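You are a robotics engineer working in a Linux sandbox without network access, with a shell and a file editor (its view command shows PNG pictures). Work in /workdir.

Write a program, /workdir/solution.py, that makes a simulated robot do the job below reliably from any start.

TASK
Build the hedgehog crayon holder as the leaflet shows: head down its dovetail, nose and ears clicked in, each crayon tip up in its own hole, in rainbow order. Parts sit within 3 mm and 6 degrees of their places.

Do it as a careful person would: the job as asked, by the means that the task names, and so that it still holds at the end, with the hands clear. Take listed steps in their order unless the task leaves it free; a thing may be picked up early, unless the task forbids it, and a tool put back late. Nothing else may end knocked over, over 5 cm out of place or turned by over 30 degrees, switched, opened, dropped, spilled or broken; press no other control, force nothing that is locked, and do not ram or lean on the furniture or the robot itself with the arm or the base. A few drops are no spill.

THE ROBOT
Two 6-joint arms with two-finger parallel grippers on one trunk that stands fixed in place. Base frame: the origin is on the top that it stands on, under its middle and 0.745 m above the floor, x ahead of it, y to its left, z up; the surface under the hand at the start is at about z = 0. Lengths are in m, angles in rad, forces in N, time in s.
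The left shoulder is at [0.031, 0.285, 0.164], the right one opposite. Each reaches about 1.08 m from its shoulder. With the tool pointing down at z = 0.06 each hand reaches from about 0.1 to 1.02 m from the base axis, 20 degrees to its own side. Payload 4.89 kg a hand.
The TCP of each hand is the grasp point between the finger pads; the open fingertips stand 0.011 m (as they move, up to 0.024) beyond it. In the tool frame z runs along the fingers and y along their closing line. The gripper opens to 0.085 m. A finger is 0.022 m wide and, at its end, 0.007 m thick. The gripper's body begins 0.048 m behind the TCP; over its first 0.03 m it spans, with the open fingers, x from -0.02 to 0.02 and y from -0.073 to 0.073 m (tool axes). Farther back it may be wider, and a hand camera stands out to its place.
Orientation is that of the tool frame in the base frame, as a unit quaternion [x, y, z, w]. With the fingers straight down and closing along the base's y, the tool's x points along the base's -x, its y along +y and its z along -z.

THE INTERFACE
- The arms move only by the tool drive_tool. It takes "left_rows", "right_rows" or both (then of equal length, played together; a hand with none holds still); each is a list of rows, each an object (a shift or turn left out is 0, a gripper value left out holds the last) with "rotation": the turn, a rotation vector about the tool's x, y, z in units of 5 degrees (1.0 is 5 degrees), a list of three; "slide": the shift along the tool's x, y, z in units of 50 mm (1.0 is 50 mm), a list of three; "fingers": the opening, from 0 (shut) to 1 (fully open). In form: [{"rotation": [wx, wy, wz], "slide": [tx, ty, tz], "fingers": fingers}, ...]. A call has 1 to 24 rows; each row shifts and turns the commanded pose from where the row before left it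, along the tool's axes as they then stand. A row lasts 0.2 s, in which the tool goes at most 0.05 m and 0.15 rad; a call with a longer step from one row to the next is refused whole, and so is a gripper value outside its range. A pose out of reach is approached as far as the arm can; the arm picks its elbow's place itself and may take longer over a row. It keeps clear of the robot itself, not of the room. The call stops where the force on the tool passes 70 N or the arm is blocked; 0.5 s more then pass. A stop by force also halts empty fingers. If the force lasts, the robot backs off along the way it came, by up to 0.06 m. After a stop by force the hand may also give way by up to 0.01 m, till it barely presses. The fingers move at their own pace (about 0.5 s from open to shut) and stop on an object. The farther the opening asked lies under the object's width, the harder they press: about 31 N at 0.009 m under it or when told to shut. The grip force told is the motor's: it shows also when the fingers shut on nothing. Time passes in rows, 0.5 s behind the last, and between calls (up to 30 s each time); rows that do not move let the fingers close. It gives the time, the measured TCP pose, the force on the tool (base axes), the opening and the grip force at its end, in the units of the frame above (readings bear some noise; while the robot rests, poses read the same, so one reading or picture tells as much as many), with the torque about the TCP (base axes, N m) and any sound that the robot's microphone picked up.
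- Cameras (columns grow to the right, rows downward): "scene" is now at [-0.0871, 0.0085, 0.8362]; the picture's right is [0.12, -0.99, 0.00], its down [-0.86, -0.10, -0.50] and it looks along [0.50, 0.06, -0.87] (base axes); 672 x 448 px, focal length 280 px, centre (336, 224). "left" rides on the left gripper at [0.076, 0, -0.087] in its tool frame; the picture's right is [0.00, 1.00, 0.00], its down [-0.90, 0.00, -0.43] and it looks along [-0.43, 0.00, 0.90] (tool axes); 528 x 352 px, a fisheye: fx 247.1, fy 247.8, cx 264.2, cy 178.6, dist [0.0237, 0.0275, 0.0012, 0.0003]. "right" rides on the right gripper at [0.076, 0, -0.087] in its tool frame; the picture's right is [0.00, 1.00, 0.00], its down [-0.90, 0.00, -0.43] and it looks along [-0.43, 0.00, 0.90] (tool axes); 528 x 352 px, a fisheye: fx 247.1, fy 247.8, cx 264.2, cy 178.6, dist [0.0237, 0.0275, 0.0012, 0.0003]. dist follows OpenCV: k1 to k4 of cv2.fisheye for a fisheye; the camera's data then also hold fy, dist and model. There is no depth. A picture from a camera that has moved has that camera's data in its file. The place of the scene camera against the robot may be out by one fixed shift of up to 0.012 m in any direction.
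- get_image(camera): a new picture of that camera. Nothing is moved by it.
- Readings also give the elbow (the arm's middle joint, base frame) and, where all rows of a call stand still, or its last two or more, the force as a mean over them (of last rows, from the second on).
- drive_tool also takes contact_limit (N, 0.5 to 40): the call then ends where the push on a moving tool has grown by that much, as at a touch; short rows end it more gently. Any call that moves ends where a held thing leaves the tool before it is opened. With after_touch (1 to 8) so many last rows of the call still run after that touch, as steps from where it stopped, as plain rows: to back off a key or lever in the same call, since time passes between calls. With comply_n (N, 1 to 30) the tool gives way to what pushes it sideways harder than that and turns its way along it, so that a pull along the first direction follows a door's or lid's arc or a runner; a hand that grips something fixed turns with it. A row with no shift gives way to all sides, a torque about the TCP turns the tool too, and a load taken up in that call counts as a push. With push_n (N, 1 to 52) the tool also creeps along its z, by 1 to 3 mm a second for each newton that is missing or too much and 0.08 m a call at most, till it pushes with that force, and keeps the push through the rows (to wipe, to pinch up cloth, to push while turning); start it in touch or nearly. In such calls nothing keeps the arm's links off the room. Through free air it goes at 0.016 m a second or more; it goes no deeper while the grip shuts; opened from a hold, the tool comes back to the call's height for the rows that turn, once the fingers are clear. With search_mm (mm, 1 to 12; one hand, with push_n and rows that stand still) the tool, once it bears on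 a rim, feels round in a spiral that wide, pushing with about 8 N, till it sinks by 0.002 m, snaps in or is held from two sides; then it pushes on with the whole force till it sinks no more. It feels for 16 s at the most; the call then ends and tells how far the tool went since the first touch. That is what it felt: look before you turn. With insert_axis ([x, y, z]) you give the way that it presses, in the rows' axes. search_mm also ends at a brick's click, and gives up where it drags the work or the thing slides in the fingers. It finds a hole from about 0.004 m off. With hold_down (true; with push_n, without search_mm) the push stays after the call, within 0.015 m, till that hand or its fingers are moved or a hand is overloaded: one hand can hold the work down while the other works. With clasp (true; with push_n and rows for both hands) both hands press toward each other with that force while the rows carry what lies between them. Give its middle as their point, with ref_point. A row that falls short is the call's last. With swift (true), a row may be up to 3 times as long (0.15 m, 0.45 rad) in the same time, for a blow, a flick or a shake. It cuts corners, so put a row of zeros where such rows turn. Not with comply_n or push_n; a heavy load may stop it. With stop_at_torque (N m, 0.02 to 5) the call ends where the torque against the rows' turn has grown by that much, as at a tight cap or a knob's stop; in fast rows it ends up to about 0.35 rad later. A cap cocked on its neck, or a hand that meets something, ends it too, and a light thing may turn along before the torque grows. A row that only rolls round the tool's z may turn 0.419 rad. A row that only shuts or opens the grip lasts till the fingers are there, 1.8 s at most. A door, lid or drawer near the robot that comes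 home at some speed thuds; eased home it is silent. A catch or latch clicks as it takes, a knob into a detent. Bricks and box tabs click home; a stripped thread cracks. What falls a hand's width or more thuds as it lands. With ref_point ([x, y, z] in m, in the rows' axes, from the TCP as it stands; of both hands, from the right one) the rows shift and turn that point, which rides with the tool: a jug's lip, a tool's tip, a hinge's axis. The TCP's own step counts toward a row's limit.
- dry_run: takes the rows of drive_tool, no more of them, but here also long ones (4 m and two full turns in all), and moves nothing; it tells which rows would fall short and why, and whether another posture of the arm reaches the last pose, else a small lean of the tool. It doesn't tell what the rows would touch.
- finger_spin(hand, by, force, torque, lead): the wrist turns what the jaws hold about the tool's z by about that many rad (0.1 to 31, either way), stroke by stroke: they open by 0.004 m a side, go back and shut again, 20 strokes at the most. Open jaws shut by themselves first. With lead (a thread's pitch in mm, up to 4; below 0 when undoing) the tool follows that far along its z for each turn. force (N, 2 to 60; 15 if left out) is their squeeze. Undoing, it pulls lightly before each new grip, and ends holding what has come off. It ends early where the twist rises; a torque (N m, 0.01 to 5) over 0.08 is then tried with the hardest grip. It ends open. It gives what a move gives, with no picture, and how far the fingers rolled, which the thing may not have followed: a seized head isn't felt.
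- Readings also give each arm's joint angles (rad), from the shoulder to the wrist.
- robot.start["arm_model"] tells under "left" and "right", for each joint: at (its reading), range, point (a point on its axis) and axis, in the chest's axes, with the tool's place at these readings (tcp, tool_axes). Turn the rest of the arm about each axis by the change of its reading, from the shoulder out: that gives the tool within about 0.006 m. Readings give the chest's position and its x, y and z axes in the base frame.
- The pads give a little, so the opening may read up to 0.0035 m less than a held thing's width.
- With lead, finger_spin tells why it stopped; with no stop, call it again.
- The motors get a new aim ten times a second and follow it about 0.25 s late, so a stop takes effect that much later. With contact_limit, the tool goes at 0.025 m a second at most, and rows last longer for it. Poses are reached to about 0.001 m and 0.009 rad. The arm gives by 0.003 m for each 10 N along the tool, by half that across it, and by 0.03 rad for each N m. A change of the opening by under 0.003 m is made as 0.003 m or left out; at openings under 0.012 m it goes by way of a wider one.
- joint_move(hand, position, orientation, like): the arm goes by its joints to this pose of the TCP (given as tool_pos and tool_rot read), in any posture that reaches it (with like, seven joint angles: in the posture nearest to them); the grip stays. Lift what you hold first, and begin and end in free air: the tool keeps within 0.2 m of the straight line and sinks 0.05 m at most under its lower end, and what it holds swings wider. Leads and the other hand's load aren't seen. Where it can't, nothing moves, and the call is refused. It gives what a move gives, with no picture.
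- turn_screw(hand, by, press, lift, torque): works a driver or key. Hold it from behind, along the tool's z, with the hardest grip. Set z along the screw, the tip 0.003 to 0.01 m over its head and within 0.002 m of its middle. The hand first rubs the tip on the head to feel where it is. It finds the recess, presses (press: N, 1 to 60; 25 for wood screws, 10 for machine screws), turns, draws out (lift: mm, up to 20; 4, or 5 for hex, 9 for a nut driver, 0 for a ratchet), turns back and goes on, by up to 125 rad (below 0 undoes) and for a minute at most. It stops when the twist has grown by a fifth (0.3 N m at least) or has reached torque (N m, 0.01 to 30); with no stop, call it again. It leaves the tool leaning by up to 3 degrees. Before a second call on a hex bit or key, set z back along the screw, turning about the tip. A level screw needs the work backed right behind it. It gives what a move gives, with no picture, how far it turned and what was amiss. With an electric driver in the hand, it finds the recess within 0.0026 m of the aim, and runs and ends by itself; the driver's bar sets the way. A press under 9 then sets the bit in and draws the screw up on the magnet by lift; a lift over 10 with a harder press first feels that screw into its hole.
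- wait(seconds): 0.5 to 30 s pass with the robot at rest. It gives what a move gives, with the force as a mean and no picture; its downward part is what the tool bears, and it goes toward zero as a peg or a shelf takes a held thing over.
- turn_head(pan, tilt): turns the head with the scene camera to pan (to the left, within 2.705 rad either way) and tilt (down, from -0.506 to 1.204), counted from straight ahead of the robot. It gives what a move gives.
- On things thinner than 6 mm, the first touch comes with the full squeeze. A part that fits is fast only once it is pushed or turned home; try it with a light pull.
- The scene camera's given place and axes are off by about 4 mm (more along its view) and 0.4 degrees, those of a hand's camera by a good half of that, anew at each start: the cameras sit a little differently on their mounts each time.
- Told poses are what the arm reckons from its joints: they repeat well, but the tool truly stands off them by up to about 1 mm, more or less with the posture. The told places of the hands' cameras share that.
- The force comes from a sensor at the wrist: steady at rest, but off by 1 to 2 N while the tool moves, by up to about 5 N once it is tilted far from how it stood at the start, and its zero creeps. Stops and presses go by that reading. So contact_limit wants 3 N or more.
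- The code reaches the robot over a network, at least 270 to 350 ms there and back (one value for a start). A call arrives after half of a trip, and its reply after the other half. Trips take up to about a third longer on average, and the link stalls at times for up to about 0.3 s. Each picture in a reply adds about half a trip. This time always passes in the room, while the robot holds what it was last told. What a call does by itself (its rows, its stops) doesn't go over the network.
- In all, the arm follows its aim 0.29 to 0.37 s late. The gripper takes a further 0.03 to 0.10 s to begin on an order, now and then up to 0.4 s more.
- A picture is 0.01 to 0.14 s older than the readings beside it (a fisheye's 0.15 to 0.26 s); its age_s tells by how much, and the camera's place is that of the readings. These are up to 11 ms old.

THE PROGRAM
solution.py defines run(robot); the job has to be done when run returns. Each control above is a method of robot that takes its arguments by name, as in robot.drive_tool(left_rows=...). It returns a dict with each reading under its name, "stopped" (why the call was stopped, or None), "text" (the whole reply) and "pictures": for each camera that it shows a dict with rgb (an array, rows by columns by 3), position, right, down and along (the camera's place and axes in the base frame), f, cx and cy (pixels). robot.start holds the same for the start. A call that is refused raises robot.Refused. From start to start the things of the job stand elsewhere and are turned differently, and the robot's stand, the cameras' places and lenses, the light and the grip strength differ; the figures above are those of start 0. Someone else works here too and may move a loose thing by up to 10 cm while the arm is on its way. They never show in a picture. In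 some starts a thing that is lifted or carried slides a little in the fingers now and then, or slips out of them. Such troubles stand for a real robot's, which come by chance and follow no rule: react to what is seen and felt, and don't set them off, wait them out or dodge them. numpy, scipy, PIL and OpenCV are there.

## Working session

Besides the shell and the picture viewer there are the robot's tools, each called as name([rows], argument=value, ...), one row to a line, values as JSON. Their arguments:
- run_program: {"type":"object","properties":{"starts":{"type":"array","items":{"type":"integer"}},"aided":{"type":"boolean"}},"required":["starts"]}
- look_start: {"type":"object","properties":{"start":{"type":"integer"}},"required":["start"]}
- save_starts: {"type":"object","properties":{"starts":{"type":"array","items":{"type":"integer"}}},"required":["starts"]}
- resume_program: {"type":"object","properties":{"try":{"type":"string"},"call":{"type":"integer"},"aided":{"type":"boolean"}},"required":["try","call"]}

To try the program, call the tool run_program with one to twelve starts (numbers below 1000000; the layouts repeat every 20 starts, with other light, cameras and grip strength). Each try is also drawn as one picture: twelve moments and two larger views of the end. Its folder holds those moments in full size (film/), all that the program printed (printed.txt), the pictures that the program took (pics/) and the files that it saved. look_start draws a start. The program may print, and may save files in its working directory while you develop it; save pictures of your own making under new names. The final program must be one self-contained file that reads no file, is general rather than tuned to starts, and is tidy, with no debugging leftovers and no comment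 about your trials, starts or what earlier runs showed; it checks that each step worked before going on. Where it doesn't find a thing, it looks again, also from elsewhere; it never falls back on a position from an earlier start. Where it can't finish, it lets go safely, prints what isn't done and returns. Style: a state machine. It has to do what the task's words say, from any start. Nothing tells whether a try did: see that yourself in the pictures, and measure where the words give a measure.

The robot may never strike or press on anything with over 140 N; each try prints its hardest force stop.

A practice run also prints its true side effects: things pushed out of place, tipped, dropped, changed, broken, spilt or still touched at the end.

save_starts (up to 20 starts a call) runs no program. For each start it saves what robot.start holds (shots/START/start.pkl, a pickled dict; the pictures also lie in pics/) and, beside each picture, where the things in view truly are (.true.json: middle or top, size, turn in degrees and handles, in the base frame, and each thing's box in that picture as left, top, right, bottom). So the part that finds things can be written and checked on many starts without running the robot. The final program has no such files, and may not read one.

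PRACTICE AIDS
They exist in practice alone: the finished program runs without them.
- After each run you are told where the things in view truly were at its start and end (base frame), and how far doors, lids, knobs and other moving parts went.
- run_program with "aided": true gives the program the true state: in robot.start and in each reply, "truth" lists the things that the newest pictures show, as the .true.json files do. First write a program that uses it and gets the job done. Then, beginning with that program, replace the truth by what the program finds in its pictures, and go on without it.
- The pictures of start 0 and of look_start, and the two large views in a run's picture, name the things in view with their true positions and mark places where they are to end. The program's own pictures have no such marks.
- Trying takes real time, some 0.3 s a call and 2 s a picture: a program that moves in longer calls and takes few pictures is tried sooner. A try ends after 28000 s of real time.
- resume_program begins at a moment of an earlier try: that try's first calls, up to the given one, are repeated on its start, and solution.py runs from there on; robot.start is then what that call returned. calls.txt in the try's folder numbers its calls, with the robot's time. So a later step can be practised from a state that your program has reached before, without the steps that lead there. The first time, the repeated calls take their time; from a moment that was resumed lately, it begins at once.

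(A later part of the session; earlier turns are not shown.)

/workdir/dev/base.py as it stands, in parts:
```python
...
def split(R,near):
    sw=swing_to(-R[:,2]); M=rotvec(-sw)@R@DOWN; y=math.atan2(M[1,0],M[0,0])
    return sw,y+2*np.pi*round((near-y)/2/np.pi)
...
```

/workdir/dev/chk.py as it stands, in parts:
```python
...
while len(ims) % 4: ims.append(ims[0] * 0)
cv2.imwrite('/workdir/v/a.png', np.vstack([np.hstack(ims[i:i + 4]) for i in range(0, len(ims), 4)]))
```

```bash
cd /workdir; for s in 104 113 106 109; do echo $s; ls runs/035_start$s/pics/*.png | xargs -n1 basename | sed 's/.png//; s/_left/L/; s/_right/R/' | head -75 | tr '\n' ' '; echo; done; cat > dev/mm.py <<'E'
# mm.py RUN_startS scale name...
import sys, cv2, glob, numpy as np
S = float(sys.argv[1]); ims = []
for a in sys.argv[2:]:
    d, n = a.split(':'); f = glob.glob('/workdir/runs/%s/pics/%03d_*.png' % (d, int(n)))[0]
    im = cv2.resize(cv2.imread(f), (int(528 * S), int(352 * S)), interpolation=cv2.INTER_AREA); cv2.putText(im, a[-8:].lstrip('art'), (5, 16), 0, 0.55, (0, 255, 255), 2); ims.append(im)
k = 1320 // ims[0].shape[1]
while len(ims) % k: ims.append(ims[0] * 0)
cv2.imwrite('/workdir/v/a.png', np.vstack([np.hstack(ims[i:i + k]) for i in range(0, len(ims), k)]))
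E
```

```text
104
000L 000R 000_scene 009L 013L 017L 020L 027R 030R 034R 038R 044R 048R 051R 055R 058R 068L 071L 075L 078L 082L 086L 089L 093L 108L 112L 115L 119L 122L 125L 129L 134R 137R 141R 144R 151L 154L 163L 167L 175L 179L 182L 187L 195L 199L 214L 217L 220L 223L 238L 241L 244L 253L 256L 271L 274L 277L 282L 290L 293L 307L 315R 322R 329R 332R 340R 347R 350R 358R 366R 369R 378R 385R 388R 396R 
113
000L 000R 000_scene 008L 012L 016L 020L 026R 030R 034R 037R 043R 047R 050R 054R 058R 067L 071L 074L 078L 081L 085L 088L 094L 099L 103L 106L 109L 115R 118R 121R 125R 132L 137L 146L 149L 158L 161L 164L 168L 184L 188L 191L 200L 203L 218L 221L 224L 232R 252L 255L 258L 267L 270L 285L 288L 291L 296L 304L 307L 322L 330R 337R 344R 347R 355R 362R 365R 373R 381R 384R 393R 400R 403R 410R 
106
000L 000R 000_scene 009L 013L 017L 020L 027R 030R 034R 038R 044R 048R 051R 055R 059R 068L 072L 075L 079L 082L 086L 089L 095L 111L 116L 125L 128L 137L 141L 144L 148L 152L 155L 158L 164R 167R 170R 173R 180L 183L 187L 202L 205L 209L 218L 221L 236L 239L 242L 246L 261L 264L 267L 276L 279L 293L 296L 299L 302L 317L 320L 323L 332L 335L 350L 357R 365R 372R 375R 383R 391R 394R 401R 409R 
109
000L 000R 000_scene 009L 013L 017L 021L 027R 031R 035R 038R 044R 048R 051R 055R 059R 068L 072L 075L 079L 082L 086L 089L 098L 101L 115L 118L 122L 125L 133L 137L 151L 154L 158L 161L 169L 172L 186L 190L 193L 201R 211R 214R 217R 221R 226L 229L 232L 236L 241L 245L 250L 253L 256L 259L 264R 268R 271R 274R 281L 285L 290L 303L 307L 311L 325L 328L 331L 340L 343L 356L 364R 371R 379R 382R 
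```

```bash
cd /workdir; A=035_start104; B=035_start113; C=035_start106; python dev/mm.py 0.62 $A:9 $A:13 $A:108 $A:112 $B:8 $B:12 $B:94 $B:103 $C:9 $C:13 $C:137 $C:148
```

```text
(no output)
```

View /workdir/v/a.png

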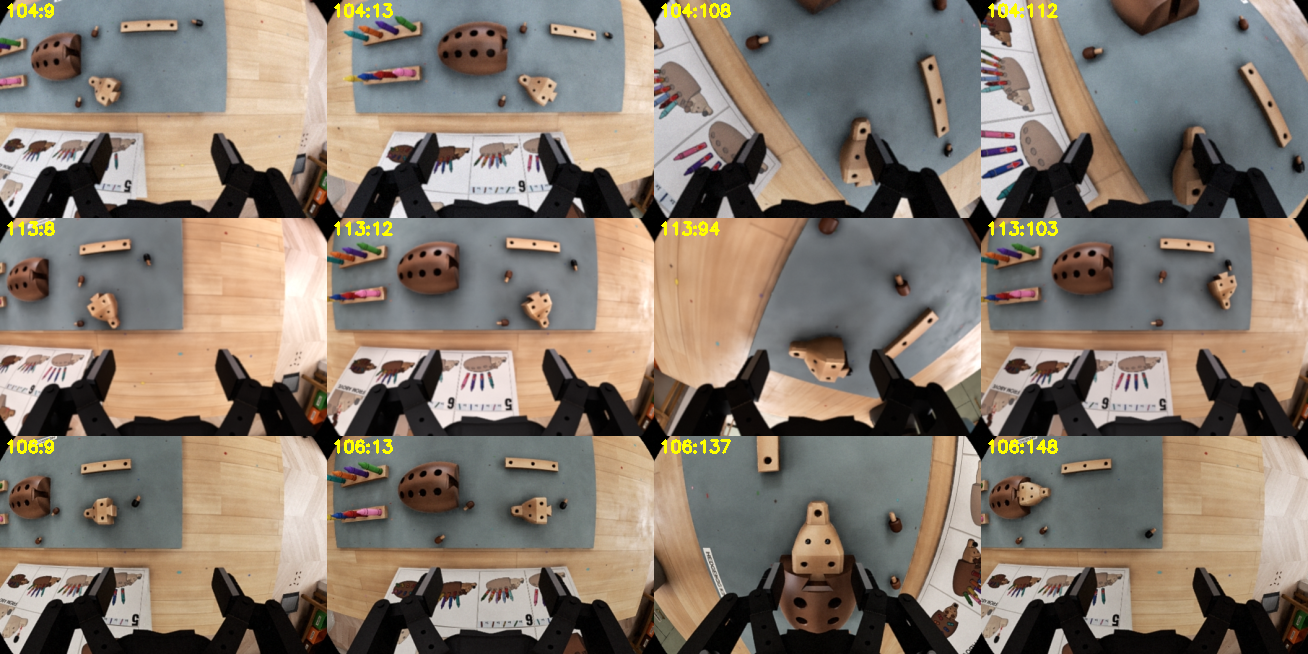

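```bash
cd /workdir; A=035_start109; python dev/mm.py 0.62 $A:13 $A:186 $A:190 $A:193 $A:201 $A:211 $A:214 $A:229 $A:241 $A:245 $A:253 $A:290
```

```text
(no output)
```

View /workdir/v/a.png

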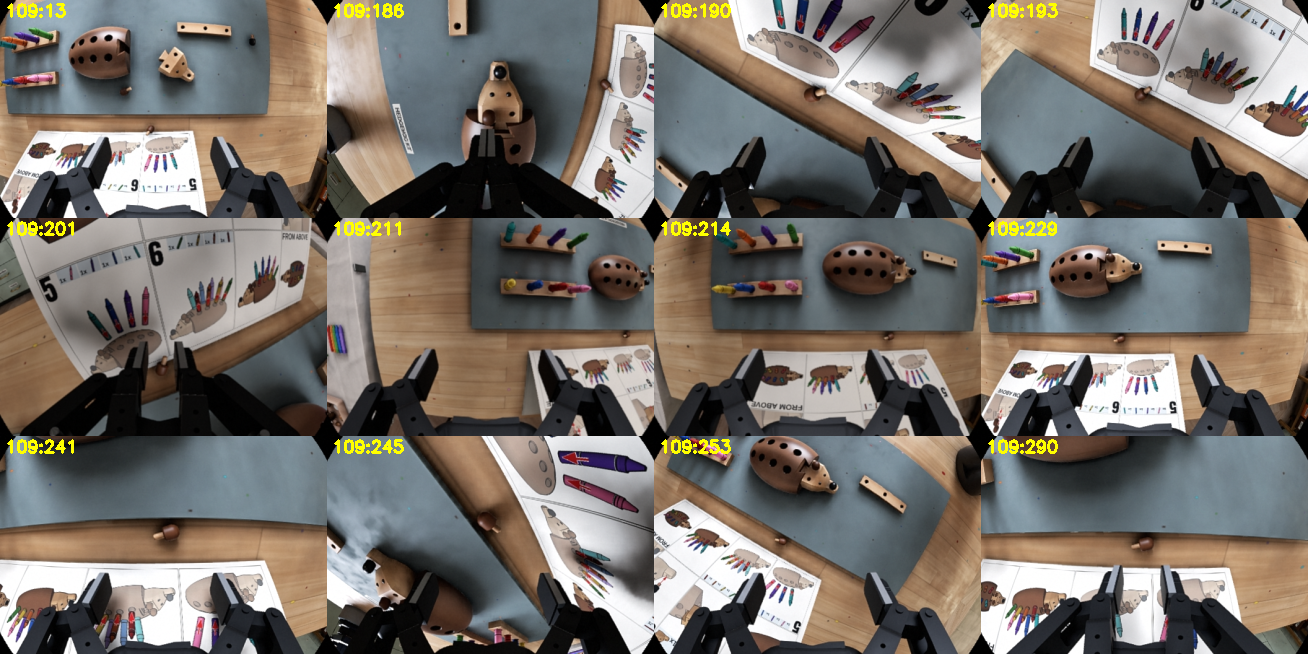

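run_program(starts=[114,115,116,117,118,119,120,121,122,129,131,138])

```text
start 114: the program ran to its end; ended at 964 s after 411 calls; force stops 0; side effects: none; picture: runs/036_start114/film.png
truly, at the start (base frame, m): hedgehog head middle [0.419, -0.043, 0.029], turned 84.0 degrees; red jumbo crayon middle [0.36, -0.152, 0.053], turned -90.0 degrees; orange jumbo crayon middle [0.26, -0.198, 0.053], turned -90.0 degrees; yellow jumbo crayon middle [0.36, -0.244, 0.053], turned -90.0 degrees; green jumbo crayon middle [0.26, -0.106, 0.053], turned -90.0 degrees; teal jumbo crayon middle [0.26, -0.244, 0.053], turned -90.0 degrees; blue jumbo crayon middle [0.36, -0.198, 0.053], turned -90.0 degrees; purple jumbo crayon middle [0.26, -0.152, 0.053], turned -90.0 degrees; pink jumbo crayon middle [0.36, -0.106, 0.053], turned -90.0 degrees; hedgehog nose middle [0.256, 0.326, 0.016], turned -75.0 degrees; hedgehog ear middle [0.403, 0.227, 0.016], turned 67.0 degrees; hedgehog ear middle [0.427, 0.14, 0.016], turned 86.0 degrees; hedgehog leaflet middle [0.591, 0.114, 0.133], turned -89.0 degrees; hedgehog body middle [0.315, 0.021, 0.038], turned -90.0 degrees
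truly, at the end (base frame, m): hedgehog head middle [0.316, 0.12, 0.029], turned -91.0 degrees; red jumbo crayon middle [0.289, 0.065, 0.083], turned -91.0 degrees; orange jumbo crayon middle [0.289, 0.031, 0.085], turned -90.0 degrees; yellow jumbo crayon middle [0.291, -0.002, 0.08], turned -89.0 degrees; green jumbo crayon middle [0.294, -0.034, 0.068], turned -87.0 degrees; teal jumbo crayon middle [0.341, 0.065, 0.083], turned -89.0 degrees; blue jumbo crayon middle [0.341, 0.031, 0.085], turned -91.0 degrees; purple jumbo crayon middle [0.339, -0.002, 0.08], turned -92.0 degrees; pink jumbo crayon middle [0.337, -0.034, 0.068], turned -95.0 degrees; hedgehog nose middle [0.316, 0.148, 0.028], turned 89.0 degrees; hedgehog ear middle [0.302, 0.103, 0.052], turned 88.0 degrees; hedgehog ear middle [0.329, 0.103, 0.052], turned 19.0 degrees
right ear: it is not seen where it was expected
The hedgehog is built.

start 115: the program ran to its end; ended at 925 s after 407 calls; force stops 0; side effects: none; picture: runs/036_start115/film.png
truly, at the start (base frame, m): hedgehog head middle [0.403, 0.199, 0.029], turned -105.0 degrees; red jumbo crayon middle [0.41, -0.202, 0.053], turned -90.0 degrees; orange jumbo crayon middle [0.31, -0.248, 0.053], turned -90.0 degrees; yellow jumbo crayon middle [0.41, -0.294, 0.053], turned -90.0 degrees; green jumbo crayon middle [0.31, -0.156, 0.053], turned -90.0 degrees; teal jumbo crayon middle [0.31, -0.294, 0.053], turned -90.0 degrees; blue jumbo crayon middle [0.41, -0.248, 0.053], turned -90.0 degrees; purple jumbo crayon middle [0.31, -0.202, 0.053], turned -90.0 degrees; pink jumbo crayon middle [0.41, -0.156, 0.053], turned -90.0 degrees; hedgehog nose middle [0.368, 0.28, 0.016], turned -92.0 degrees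; hedgehog ear middle [0.417, 0.064, 0.016], turned 169.0 degrees; hedgehog ear middle [0.411, 0.101, 0.016], turned -138.0 degrees; hedgehog leaflet middle [0.64, -0.006, 0.133], turned -91.0 degrees; hedgehog body middle [0.365, -0.029, 0.038], turned -90.0 degrees
truly, at the end (base frame, m): hedgehog head middle [0.366, 0.071, 0.029], turned -90.0 degrees; red jumbo crayon middle [0.34, 0.017, 0.083], turned -91.0 degrees; orange jumbo crayon middle [0.34, -0.017, 0.085], turned -90.0 degrees; yellow jumbo crayon middle [0.342, -0.05, 0.08], turned -88.0 degrees; green jumbo crayon middle [0.344, -0.082, 0.069], turned -87.0 degrees; teal jumbo crayon middle [0.392, 0.017, 0.083], turned -89.0 degrees; blue jumbo crayon middle [0.392, -0.017, 0.085], turned -90.0 degrees; purple jumbo crayon middle [0.39, -0.051, 0.08], turned -92.0 degrees; pink jumbo crayon middle [0.387, -0.082, 0.068], turned -93.0 degrees; hedgehog nose middle [0.366, 0.099, 0.028], turned 90.0 degrees; hedgehog ear middle [0.38, 0.054, 0.052], turned 60.0 degrees; hedgehog ear middle [0.353, 0.054, 0.052], turned 120.0 degrees
The hedgehog is built.

start 116: the program ran to its end; ended at 965 s after 415 calls; force stops 0; side effects: none; picture: runs/036_start116/film.png
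truly, at the start (base frame, m): hedgehog head middle [0.435, -0.03, 0.029], turned 92.0 degrees; red jumbo crayon middle [0.36, -0.152, 0.053], turned -90.0 degrees; orange jumbo crayon middle [0.26, -0.198, 0.053], turned -90.0 degrees; yellow jumbo crayon middle [0.36, -0.244, 0.053], turned -90.0 degrees; green jumbo crayon middle [0.26, -0.106, 0.053], turned -90.0 degrees; teal jumbo crayon middle [0.26, -0.244, 0.053], turned -90.0 degrees; blue jumbo crayon middle [0.36, -0.198, 0.053], turned -90.0 degrees; purple jumbo crayon middle [0.26, -0.152, 0.053], turned -90.0 degrees; pink jumbo crayon middle [0.36, -0.106, 0.053], turned -90.0 degrees; hedgehog nose middle [0.441, 0.292, 0.016], turned -176.0 degrees; hedgehog ear middle [0.352, 0.199, 0.016], turned -175.0 degrees; hedgehog ear middle [0.327, 0.136, 0.016], turned 91.0 degrees; hedgehog leaflet middle [0.586, 0.081, 0.133], turned -91.0 degrees; hedgehog body middle [0.315, 0.021, 0.038], turned -90.0 degrees; hedgehog kit board middle [0.295, 0.05, 0.013], turned -90.0 degrees
truly, at the end (base frame, m): hedgehog head middle [0.314, 0.118, 0.029], turned -88.0 degrees; red jumbo crayon middle [0.289, 0.063, 0.083], turned -90.0 degrees; orange jumbo crayon middle [0.29, 0.029, 0.085], turned -90.0 degrees; yellow jumbo crayon middle [0.292, -0.004, 0.08], turned -88.0 degrees; green jumbo crayon middle [0.295, -0.036, 0.069], turned -89.0 degrees; teal jumbo crayon middle [0.341, 0.065, 0.083], turned -43.0 degrees; blue jumbo crayon middle [0.342, 0.03, 0.085], turned -89.0 degrees; purple jumbo crayon middle [0.341, -0.004, 0.08], turned -92.0 degrees; pink jumbo crayon middle [0.338, -0.035, 0.068], turned -94.0 degrees; hedgehog nose middle [0.313, 0.146, 0.028], turned 61.0 degrees;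 hedgehog ear middle [0.301, 0.101, 0.052], turned 92.0 degrees; hedgehog ear middle [0.328, 0.101, 0.052], turned 62.0 degrees
The hedgehog is built.

start 117: the program ran to its end; ended at 882 s after 381 calls; force stops 0; side effects: none; picture: runs/036_start117/film.png
truly, at the start (base frame, m): hedgehog head middle [0.374, 0.177, 0.029], turned 75.0 degrees; red jumbo crayon middle [0.41, -0.202, 0.053], turned -90.0 degrees; orange jumbo crayon middle [0.31, -0.248, 0.053], turned -90.0 degrees; yellow jumbo crayon middle [0.41, -0.294, 0.053], turned -90.0 degrees; green jumbo crayon middle [0.31, -0.156, 0.053], turned -90.0 degrees; teal jumbo crayon middle [0.31, -0.294, 0.053], turned -90.0 degrees; blue jumbo crayon middle [0.41, -0.248, 0.053], turned -90.0 degrees; purple jumbo crayon middle [0.31, -0.202, 0.053], turned -90.0 degrees; pink jumbo crayon middle [0.41, -0.156, 0.053], turned -90.0 degrees; hedgehog nose middle [0.381, 0.328, 0.016], turned -89.0 degrees; hedgehog ear middle [0.468, 0.113, 0.016], turned 120.0 degrees; hedgehog ear middle [0.523, 0.159, 0.007], turned -24.0 degrees; hedgehog leaflet middle [0.637, -0.011, 0.133], turned -89.0 degrees; hedgehog body middle [0.365, -0.029, 0.038], turned -90.0 degrees; hedgehog kit board middle [0.345, 0.0, 0.013], turned -90.0 degrees
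truly, at the end (base frame, m): hedgehog head middle [0.368, 0.073, 0.029], turned -90.0 degrees; red jumbo crayon middle [0.343, 0.018, 0.083], turned -91.0 degrees; orange jumbo crayon middle [0.343, -0.016, 0.085], turned -89.0 degrees; yellow jumbo crayon middle [0.344, -0.049, 0.08], turned -88.0 degrees; green jumbo crayon middle [0.347, -0.081, 0.068], turned -87.0 degrees; teal jumbo crayon middle [0.394, 0.018, 0.083], turned -88.0 degrees; blue jumbo crayon middle [0.395, -0.016, 0.085], turned -90.0 degrees; purple jumbo crayon middle [0.393, -0.049, 0.08], turned -92.0 degrees; pink jumbo crayon middle [0.39, -0.081, 0.068], turned -95.0 degrees; hedgehog nose middle [0.368, 0.1, 0.028], turned 90.0 degrees; hedgehog ear middle [0.354, 0.055, 0.052], turned 120.0 degrees; hedgehog ear middle [0.381, 0.055, 0.052], turned -31.0 degrees
The hedgehog is built.

start 118: the program ran to its end; ended at 1098 s after 463 calls; force stops 0; side effects: none; picture: runs/036_start118/film.png
truly, at the start (base frame, m): hedgehog head middle [0.423, 0.134, 0.029], turned 76.0 degrees; red jumbo crayon middle [0.36, -0.152, 0.053], turned -90.0 degrees; orange jumbo crayon middle [0.26, -0.198, 0.053], turned -90.0 degrees; yellow jumbo crayon middle [0.36, -0.244, 0.053], turned -90.0 degrees; green jumbo crayon middle [0.26, -0.106, 0.053], turned -90.0 degrees; teal jumbo crayon middle [0.26, -0.244, 0.053], turned -90.0 degrees; blue jumbo crayon middle [0.36, -0.198, 0.053], turned -90.0 degrees; purple jumbo crayon middle [0.26, -0.152, 0.053], turned -90.0 degrees; pink jumbo crayon middle [0.36, -0.106, 0.053], turned -90.0 degrees; hedgehog nose middle [0.4, 0.339, 0.016], turned 158.0 degrees; hedgehog ear middle [0.27, -0.075, 0.016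], turned 60.0 degrees; hedgehog ear middle [0.439, -0.081, 0.016], turned -180.0 degrees; hedgehog leaflet middle [0.588, 0.078, 0.133], turned -91.0 degrees; hedgehog body middle [0.315, 0.021, 0.038], turned -90.0 degrees
truly, at the end (base frame, m): hedgehog head middle [0.316, 0.12, 0.029], turned -91.0 degrees; red jumbo crayon middle [0.289, 0.066, 0.083], turned -91.0 degrees; orange jumbo crayon middle [0.289, 0.032, 0.085], turned -90.0 degrees; yellow jumbo crayon middle [0.29, -0.001, 0.08], turned -89.0 degrees; green jumbo crayon middle [0.292, -0.033, 0.068], turned -87.0 degrees; teal jumbo crayon middle [0.341, 0.065, 0.083], turned -88.0 degrees; blue jumbo crayon middle [0.341, 0.031, 0.085], turned -90.0 degrees; purple jumbo crayon middle [0.339, -0.002, 0.08], turned -92.0 degrees; pink jumbo crayon middle [0.335, -0.034, 0.068], turned -95.0 degrees; hedgehog nose middle [0.316, 0.148, 0.028], turned 58.0 degrees; hedgehog ear middle [0.302, 0.103, 0.052], turned 89.0 degrees; hedgehog ear middle [0.329, 0.103, 0.052], turned 60.0 degrees
nose: it slipped out of the fingers
The hedgehog is built.

start 119: the program ran to its end; ended at 886 s after 394 calls; force stops 0; side effects: none; picture: runs/036_start119/film.png
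truly, at the start (base frame, m): hedgehog head middle [0.263, 0.014, 0.029], turned 1.0 degrees; red jumbo crayon middle [0.36, -0.302, 0.053], turned -90.0 degrees; orange jumbo crayon middle [0.26, -0.348, 0.053], turned -90.0 degrees; yellow jumbo crayon middle [0.36, -0.394, 0.053], turned -90.0 degrees; green jumbo crayon middle [0.26, -0.256, 0.053], turned -90.0 degrees; teal jumbo crayon middle [0.26, -0.394, 0.053], turned -90.0 degrees; blue jumbo crayon middle [0.36, -0.348, 0.053], turned -90.0 degrees; purple jumbo crayon middle [0.26, -0.302, 0.053], turned -90.0 degrees; pink jumbo crayon middle [0.36, -0.256, 0.053], turned -90.0 degrees; hedgehog nose middle [0.305, 0.127, 0.016], turned -8.0 degrees; hedgehog ear middle [0.336, 0.039, 0.016], turned 119.0 degrees; hedgehog ear middle [0.418, 0.0, 0.016], turned -70.0 degrees; hedgehog leaflet middle [0.593, -0.177, 0.133], turned -91.0 degrees; hedgehog body middle [0.315, -0.129, 0.038], turned -90.0 degrees; hedgehog kit board middle [0.295, -0.1, 0.013], turned -90.0 degrees
truly, at the end (base frame, m): hedgehog head middle [0.316, -0.028, 0.029], turned -90.0 degrees; red jumbo crayon middle [0.291, -0.083, 0.083], turned -91.0 degrees; orange jumbo crayon middle [0.29, -0.117, 0.085], turned -90.0 degrees; yellow jumbo crayon middle [0.292, -0.15, 0.08], turned -89.0 degrees; green jumbo crayon middle [0.295, -0.182, 0.068], turned -122.0 degrees; teal jumbo crayon middle [0.342, -0.083, 0.083], turned 63.0 degrees; blue jumbo crayon middle [0.342, -0.117, 0.085], turned -90.0 degrees; purple jumbo crayon middle [0.341, -0.15, 0.08], turned -93.0 degrees; pink jumbo crayon middle [0.338, -0.182, 0.068], turned -95.0 degrees; hedgehog nose middle [0.316, -0.001, 0.028], turned 91.0 degrees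; hedgehog ear middle [0.33, -0.046, 0.052], turned 59.0 degrees; hedgehog ear middle [0.303, -0.046, 0.052], turned 120.0 degrees
The hedgehog is built.

start 120: the program ran to its end; ended at 942 s after 403 calls; force stops 0; side effects: none; picture: runs/036_start120/film.png
truly, at the start (base frame, m): hedgehog head middle [0.389, 0.122, 0.029], turned 57.0 degrees; red jumbo crayon middle [0.41, -0.202, 0.053], turned -90.0 degrees; orange jumbo crayon middle [0.31, -0.248, 0.053], turned -90.0 degrees; yellow jumbo crayon middle [0.41, -0.294, 0.053], turned -90.0 degrees; green jumbo crayon middle [0.31, -0.156, 0.053], turned -90.0 degrees; teal jumbo crayon middle [0.31, -0.294, 0.053], turned -90.0 degrees; blue jumbo crayon middle [0.41, -0.248, 0.053], turned -90.0 degrees; purple jumbo crayon middle [0.31, -0.202, 0.053], turned -90.0 degrees; pink jumbo crayon middle [0.41, -0.156, 0.053], turned -90.0 degrees; hedgehog nose middle [0.305, 0.341, 0.016], turned 93.0 degrees; hedgehog ear middle [0.313, 0.114, 0.016], turned 139.0 degrees; hedgehog ear middle [0.48, 0.18, 0.016], turned -58.0 degrees; hedgehog leaflet middle [0.638, 0.0, 0.133], turned -89.0 degrees; hedgehog body middle [0.365, -0.029, 0.038], turned -90.0 degrees; hedgehog kit board middle [0.345, 0.0, 0.013], turned -90.0 degrees
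truly, at the end (base frame, m): hedgehog head middle [0.367, 0.074, 0.029], turned -89.0 degrees; red jumbo crayon middle [0.342, 0.019, 0.083], turned -89.0 degrees; orange jumbo crayon middle [0.342, -0.015, 0.085], turned -89.0 degrees; yellow jumbo crayon middle [0.345, -0.049, 0.08], turned -87.0 degrees; green jumbo crayon middle [0.348, -0.08, 0.069], turned -87.0 degrees; teal jumbo crayon middle [0.393, 0.02, 0.083], turned -88.0 degrees; blue jumbo crayon middle [0.394, -0.014, 0.085], turned -90.0 degrees; purple jumbo crayon middle [0.394, -0.048, 0.08], turned -91.0 degrees; pink jumbo crayon middle [0.391, -0.08, 0.068], turned -93.0 degrees; hedgehog nose middle [0.366, 0.101, 0.028], turned 91.0 degrees; hedgehog ear middle [0.38, 0.057, 0.052], turned 61.0 degrees; hedgehog ear middle [0.353, 0.056, 0.052], turned 120.0 degrees
The hedgehog is built.

start 121: the program ran to its end; ended at 854 s after 382 calls; force stops 0; side effects: none; picture: runs/036_start121/film.png
truly, at the start (base frame, m): hedgehog head middle [0.324, 0.201, 0.029], turned -40.0 degrees; red jumbo crayon middle [0.36, -0.202, 0.053], turned -90.0 degrees; orange jumbo crayon middle [0.26, -0.248, 0.053], turned -90.0 degrees; yellow jumbo crayon middle [0.36, -0.294, 0.053], turned -90.0 degrees; green jumbo crayon middle [0.26, -0.156, 0.053], turned -90.0 degrees; teal jumbo crayon middle [0.26, -0.294, 0.053], turned -90.0 degrees; blue jumbo crayon middle [0.36, -0.248, 0.053], turned -90.0 degrees; purple jumbo crayon middle [0.26, -0.202, 0.053], turned -90.0 degrees; pink jumbo crayon middle [0.36, -0.156, 0.053], turned -90.0 degrees; hedgehog nose middle [0.255, 0.28, 0.016], turned -171.0 degrees; hedgehog ear middle [0.447, 0.001, 0.016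], turned -110.0 degrees; hedgehog ear middle [0.325, 0.113, 0.016], turned -155.0 degrees; hedgehog leaflet middle [0.585, 0.0, 0.133], turned -90.0 degrees; hedgehog body middle [0.315, -0.029, 0.038], turned -90.0 degrees; hedgehog kit board middle [0.295, 0.0, 0.013], turned -90.0 degrees
truly, at the end (base frame, m): hedgehog head middle [0.317, 0.07, 0.029], turned -90.0 degrees; red jumbo crayon middle [0.292, 0.016, 0.083], turned -91.0 degrees; orange jumbo crayon middle [0.291, -0.018, 0.085], turned -90.0 degrees; yellow jumbo crayon middle [0.292, -0.052, 0.08], turned -89.0 degrees; green jumbo crayon middle [0.294, -0.083, 0.068], turned -88.0 degrees; teal jumbo crayon middle [0.343, 0.015, 0.083], turned -89.0 degrees; blue jumbo crayon middle [0.343, -0.019, 0.085], turned -90.0 degrees; purple jumbo crayon middle [0.341, -0.052, 0.08], turned -93.0 degrees; pink jumbo crayon middle [0.337, -0.084, 0.068], turned -96.0 degrees; hedgehog nose middle [0.317, 0.098, 0.028], turned 90.0 degrees; hedgehog ear middle [0.331, 0.053, 0.052], turned 60.0 degrees; hedgehog ear middle [0.304, 0.053, 0.052], turned 119.0 degrees
The hedgehog is built.

start 122: the program ran to its end; ended at 1018 s after 446 calls; force stops 0; side effects: none; picture: runs/036_start122/film.png
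truly, at the start (base frame, m): hedgehog head middle [0.391, 0.155, 0.029], turned 31.0 degrees; red jumbo crayon middle [0.36, -0.202, 0.053], turned -90.0 degrees; orange jumbo crayon middle [0.26, -0.248, 0.053], turned -90.0 degrees; yellow jumbo crayon middle [0.36, -0.294, 0.053], turned -90.0 degrees; green jumbo crayon middle [0.26, -0.156, 0.053], turned -90.0 degrees; teal jumbo crayon middle [0.26, -0.294, 0.053], turned -90.0 degrees; blue jumbo crayon middle [0.36, -0.248, 0.053], turned -90.0 degrees; purple jumbo crayon middle [0.26, -0.202, 0.053], turned -90.0 degrees; pink jumbo crayon middle [0.36, -0.156, 0.053], turned -90.0 degrees; hedgehog nose middle [0.293, 0.307, 0.016], turned -21.0 degrees; hedgehog ear middle [0.312, 0.129, 0.016], turned -70.0 degrees; hedgehog ear middle [0.306, 0.174, 0.016], turned 14.0 degrees; hedgehog leaflet middle [0.593, 0.015, 0.133], turned -89.0 degrees; hedgehog body middle [0.315, -0.029, 0.038], turned -90.0 degrees
truly, at the end (base frame, m): hedgehog head middle [0.316, 0.071, 0.029], turned -89.0 degrees; red jumbo crayon middle [0.291, 0.016, 0.083], turned -90.0 degrees; orange jumbo crayon middle [0.291, -0.018, 0.085], turned -89.0 degrees; yellow jumbo crayon middle [0.293, -0.052, 0.08], turned -88.0 degrees; green jumbo crayon middle [0.296, -0.083, 0.068], turned -87.0 degrees; teal jumbo crayon middle [0.342, 0.016, 0.083], turned -88.0 degrees; blue jumbo crayon middle [0.343, -0.018, 0.085], turned -90.0 degrees; purple jumbo crayon middle [0.342, -0.051, 0.08], turned -91.0 degrees; pink jumbo crayon middle [0.339, -0.083, 0.068], turned -94.0 degrees; hedgehog nose middle [0.315, 0.098, 0.028], turned 91.0 degrees; hedgehog ear middle [0.302, 0.053, 0.052], turned 120.0 degrees; hedgehog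 ear middle [0.329, 0.054, 0.052], turned 61.0 degrees
head: it slipped out of the fingers
The hedgehog is built.

start 129: the program ran to its end; ended at 970 s after 423 calls; force stops 0; side effects: none; picture: runs/036_start129/film.png
truly, at the start (base frame, m): hedgehog head middle [0.401, 0.141, 0.029], turned -125.0 degrees; red jumbo crayon middle [0.41, -0.202, 0.053], turned -90.0 degrees; orange jumbo crayon middle [0.31, -0.248, 0.053], turned -90.0 degrees; yellow jumbo crayon middle [0.41, -0.294, 0.053], turned -90.0 degrees; green jumbo crayon middle [0.31, -0.156, 0.053], turned -90.0 degrees; teal jumbo crayon middle [0.31, -0.294, 0.053], turned -90.0 degrees; blue jumbo crayon middle [0.41, -0.248, 0.053], turned -90.0 degrees; purple jumbo crayon middle [0.31, -0.202, 0.053], turned -90.0 degrees; pink jumbo crayon middle [0.41, -0.156, 0.053], turned -90.0 degrees; hedgehog nose middle [0.328, 0.314, 0.016], turned 179.0 degrees; hedgehog ear middle [0.448, 0.033, 0.016], turned -63.0 degrees; hedgehog ear middle [0.535, 0.082, 0.011], turned -107.0 degrees; hedgehog leaflet middle [0.639, -0.03, 0.133], turned -89.0 degrees; hedgehog body middle [0.365, -0.029, 0.038], turned -90.0 degrees; hedgehog kit board middle [0.345, 0.0, 0.013], turned -90.0 degrees
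truly, at the end (base frame, m): hedgehog head middle [0.364, 0.07, 0.029], turned -89.0 degrees; red jumbo crayon middle [0.34, 0.014, 0.083], turned -91.0 degrees; orange jumbo crayon middle [0.34, -0.02, 0.085], turned -88.0 degrees; yellow jumbo crayon middle [0.342, -0.053, 0.08], turned -88.0 degrees; green jumbo crayon middle [0.345, -0.085, 0.068], turned -86.0 degrees; teal jumbo crayon middle [0.391, 0.015, 0.083], turned -88.0 degrees; blue jumbo crayon middle [0.392, -0.019, 0.085], turned -89.0 degrees; purple jumbo crayon middle [0.39, -0.053, 0.08], turned -92.0 degrees; pink jumbo crayon middle [0.388, -0.084, 0.068], turned -94.0 degrees; hedgehog nose middle [0.364, 0.097, 0.028], turned 31.0 degrees; hedgehog ear middle [0.351, 0.052, 0.052], turned 121.0 degrees; hedgehog ear middle [0.378, 0.053, 0.052], turned -151.0 degrees
nose: it is not seen where it was expected
right ear: the fingers met something on the way down
The hedgehog is built.

start 131: the program ran to its end; ended at 949 s after 404 calls; force stops 0; side effects: none; picture: runs/036_start131/film.png
truly, at the start (base frame, m): hedgehog head middle [0.346, 0.26, 0.029], turned 155.0 degrees; red jumbo crayon middle [0.36, -0.152, 0.053], turned -90.0 degrees; orange jumbo crayon middle [0.26, -0.198, 0.053], turned -90.0 degrees; yellow jumbo crayon middle [0.36, -0.244, 0.053], turned -90.0 degrees; green jumbo crayon middle [0.26, -0.106, 0.053], turned -90.0 degrees; teal jumbo crayon middle [0.26, -0.244, 0.053], turned -90.0 degrees; blue jumbo crayon middle [0.36, -0.198, 0.053], turned -90.0 degrees; purple jumbo crayon middle [0.26, -0.152, 0.053], turned -90.0 degrees; pink jumbo crayon middle [0.36, -0.106, 0.053], turned -90.0 degrees; hedgehog nose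 middle [0.255, 0.119, 0.016], turned 155.0 degrees; hedgehog ear middle [0.33, 0.13, 0.016], turned -11.0 degrees; hedgehog ear middle [0.369, 0.186, 0.016], turned -23.0 degrees; hedgehog leaflet middle [0.585, 0.072, 0.133], turned -88.0 degrees
truly, at the end (base frame, m): hedgehog head middle [0.316, 0.121, 0.029], turned -89.0 degrees; red jumbo crayon middle [0.291, 0.066, 0.083], turned -91.0 degrees; orange jumbo crayon middle [0.29, 0.032, 0.085], turned -89.0 degrees; yellow jumbo crayon middle [0.292, -0.002, 0.08], turned -89.0 degrees; green jumbo crayon middle [0.295, -0.033, 0.068], turned -87.0 degrees; teal jumbo crayon middle [0.342, 0.066, 0.083], turned -88.0 degrees; blue jumbo crayon middle [0.342, 0.032, 0.085], turned -89.0 degrees; purple jumbo crayon middle [0.341, -0.001, 0.08], turned -92.0 degrees; pink jumbo crayon middle [0.338, -0.033, 0.068], turned -94.0 degrees; hedgehog nose middle [0.315, 0.149, 0.028], turned 60.0 degrees; hedgehog ear middle [0.302, 0.104, 0.052], turned 88.0 degrees; hedgehog ear middle [0.329, 0.104, 0.052], turned 61.0 degrees
The hedgehog is built.

start 138: the program ran to its end; ended at 1137 s after 486 calls; force stops 0; side effects: none; picture: runs/036_start138/film.png
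truly, at the start (base frame, m): hedgehog head middle [0.423, 0.134, 0.029], turned 76.0 degrees; red jumbo crayon middle [0.36, -0.152, 0.053], turned -90.0 degrees; orange jumbo crayon middle [0.26, -0.198, 0.053], turned -90.0 degrees; yellow jumbo crayon middle [0.36, -0.244, 0.053], turned -90.0 degrees; green jumbo crayon middle [0.26, -0.106, 0.053], turned -90.0 degrees; teal jumbo crayon middle [0.26, -0.244, 0.053], turned -90.0 degrees; blue jumbo crayon middle [0.36, -0.198, 0.053], turned -90.0 degrees; purple jumbo crayon middle [0.26, -0.152, 0.053], turned -90.0 degrees; pink jumbo crayon middle [0.36, -0.106, 0.053], turned -90.0 degrees; hedgehog nose middle [0.4, 0.339, 0.016], turned 158.0 degrees; hedgehog ear middle [0.27, -0.075, 0.016], turned 60.0 degrees; hedgehog ear middle [0.439, -0.081, 0.016], turned -180.0 degrees; hedgehog leaflet middle [0.588, 0.078, 0.133], turned -91.0 degrees; hedgehog body middle [0.315, 0.021, 0.038], turned -90.0 degrees
truly, at the end (base frame, m): hedgehog head middle [0.319, 0.123, 0.029], turned -90.0 degrees; red jumbo crayon middle [0.293, 0.068, 0.083], turned -91.0 degrees; orange jumbo crayon middle [0.293, 0.034, 0.085], turned -89.0 degrees; yellow jumbo crayon middle [0.294, 0.001, 0.08], turned -89.0 degrees; green jumbo crayon middle [0.296, -0.031, 0.068], turned -87.0 degrees; teal jumbo crayon middle [0.344, 0.068, 0.083], turned -89.0 degrees; blue jumbo crayon middle [0.344, 0.034, 0.085], turned -90.0 degrees; purple jumbo crayon middle [0.343, 0.001, 0.08], turned -93.0 degrees; pink jumbo crayon middle [0.339, -0.031, 0.068], turned -95.0 degrees; hedgehog nose middle [0.318, 0.151, 0.028], turned 61.0 degrees; hedgehog ear middle [0.305, 0.106, 0.052], turned 91.0 degrees; hedgehog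 ear middle [0.332, 0.106, 0.052], turned -137.0 degrees
right ear: it slipped out of the fingers
The hedgehog is built.
```

```bash
cd /workdir; cat > dev/end036.txt <<'E'
114 316 120 29 289 65 83 289 31 85 291 -2 80 294 -34 68 341 65 83 341 31 85 339 -2 80 337 -34 68 316 148 28 302 103 52 329 103 52
115 366 71 29 340 17 83 340 -17 85 342 -50 80 344 -82 69 392 17 83 392 -17 85 390 -51 80 387 -82 68 366 99 28 380 54 52 353 54 52
116 314 118 29 289 63 83 290 29 85 292 -4 80 295 -36 69 341 65 83 342 30 85 341 -4 80 338 -35 68 313 146 28 301 101 52 328 101 52
117 368 73 29 343 18 83 343 -16 85 344 -49 80 347 -81 68 394 18 83 395 -16 85 393 -49 80 390 -81 68 368 100 28 354 55 52 381 55 52
118 316 120 29 289 66 83 289 32 85 290 -1 80 292 -33 68 341 65 83 341 31 85 339 -2 80 335 -34 68 316 148 28 302 103 52 329 103 52
119 316 -28 29 291 -83 83 290 -117 85 292 -150 80 295 -182 68 342 -83 83 342 -117 85 341 -150 80 338 -182 68 316 -1 28 330 -46 52 303 -46 52
120 367 74 29 342 19 83 342 -15 85 345 -49 80 348 -80 69 393 20 83 394 -14 85 394 -48 80 391 -80 68 366 101 28 380 57 52 353 56 52
121 317 70 29 292 16 83 291 -18 85 292 -52 80 294 -83 68 343 15 83 343 -19 85 341 -52 80 337 -84 68 317 98 28 331 53 52 304 53 52
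122 316 71 29 291 16 83 291 -18 85 293 -52 80 296 -83 68 342 16 83 343 -18 85 342 -51 80 339 -83 68 315 98 28 302 53 52 329 54 52
129 364 70 29 340 14 83 340 -20 85 342 -53 80 345 -85 68 391 15 83 392 -19 85 390 -53 80 388 -84 68 364 97 28 351 52 52 378 53 52
131 316 121 29 291 66 83 290 32 85 292 -2 80 295 -33 68 342 66 83 342 32 85 341 -1 80 338 -33 68 315 149 28 302 104 52 329 104 52
138 319 123 29 293 68 83 293 34 85 294 1 80 296 -31 68 344 68 83 344 34 85 343 1 80 339 -31 68 318 151 28 305 106 52 332 106 52
E
python dev/chk.py dev/end036.txt 036; python dev/chk2.py dev/end036.txt | head -14; cmp solution.py runs/036_start138/solution.py && cmp solution.py runs/035_start102/solution.py && echo same; grep -n -E "open\(|pickle|truth|DBG|start [0-9]|trial" solution.py
```

```text
114 yaw 89.8 worst 2.7 mm red
115 yaw 89.8 worst 2.5 mm red
116 yaw 91.1 worst 2.9 mm teal
117 yaw 90.2 worst 2.9 mm blue
118 yaw 89.2 worst 2.7 mm blue
119 yaw 90.1 worst 2.7 mm orange
120 yaw 91.2 worst 2.7 mm orange
121 yaw 89.4 worst 2.7 mm blue
122 yaw 90.8 worst 2.5 mm blue
129 yaw 90.8 worst 2.7 mm blue
131 yaw 90.3 worst 2.6 mm orange
138 yaw 89.8 worst 2.1 mm blue
own middle
  head       [ 0.3 -0.1  0. ] worst 1.0
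  red        [0.9 1.8 0.4] worst 2.7
  orange     [0.4 2.1 0.9] worst 2.7
  yellow     [-0.3  1.5  0.3] worst 2.0
  green      [-1.   1.2  0.1] worst 2.1
  teal       [ 0.9 -2.   0.4] worst 2.9
  blue       [ 0.3 -2.2  0.9] worst 2.9
  purple     [-0.4 -1.7  0.3] worst 2.4
  pink       [-1.2 -0.9 -0.1] worst 1.9
  nose       [-0.3  0.2  0.4] worst 0.9
  left ear   [ 0.2 -0.1  0.5] worst 0.9
  right ear  [0.3 0.2 0.5] worst 1.1
  worst spread about the mean 1.0
same
```

View /workdir/v/a.png

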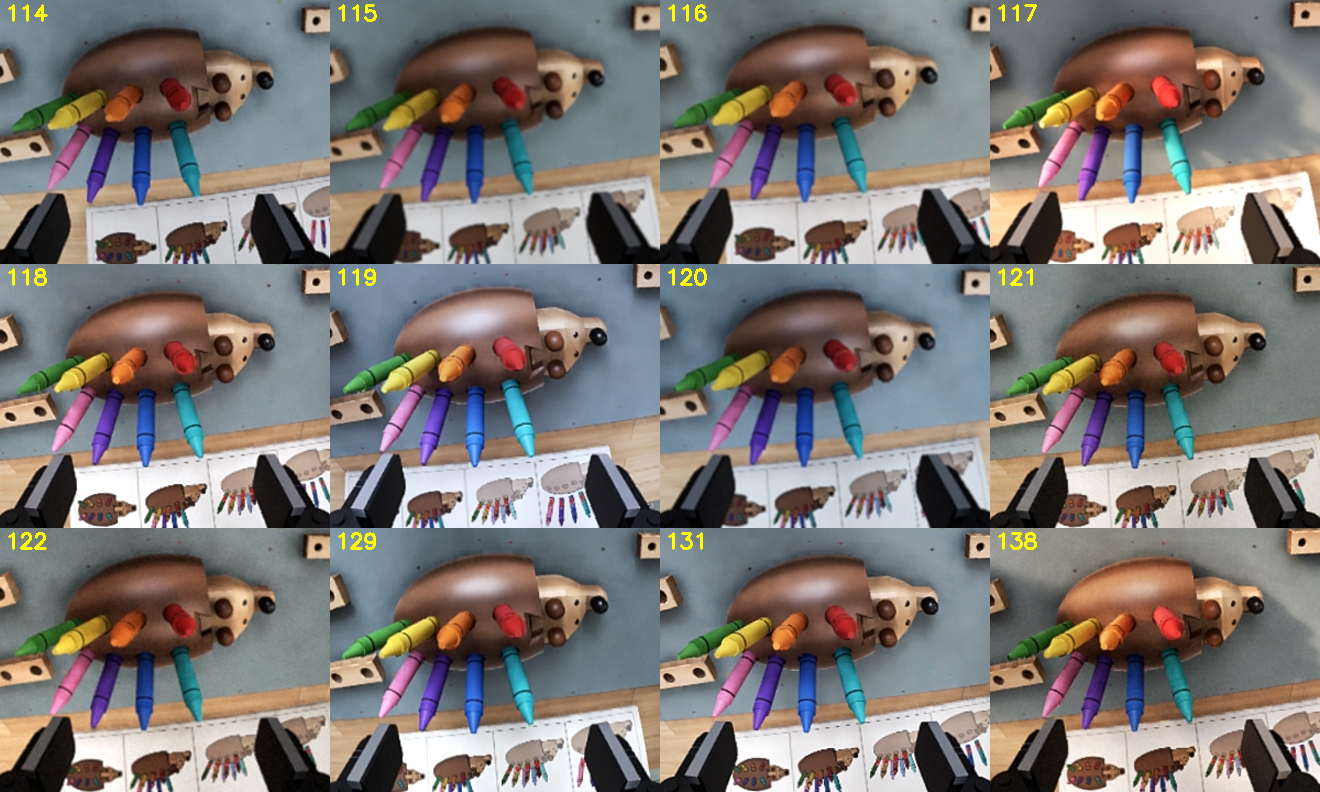

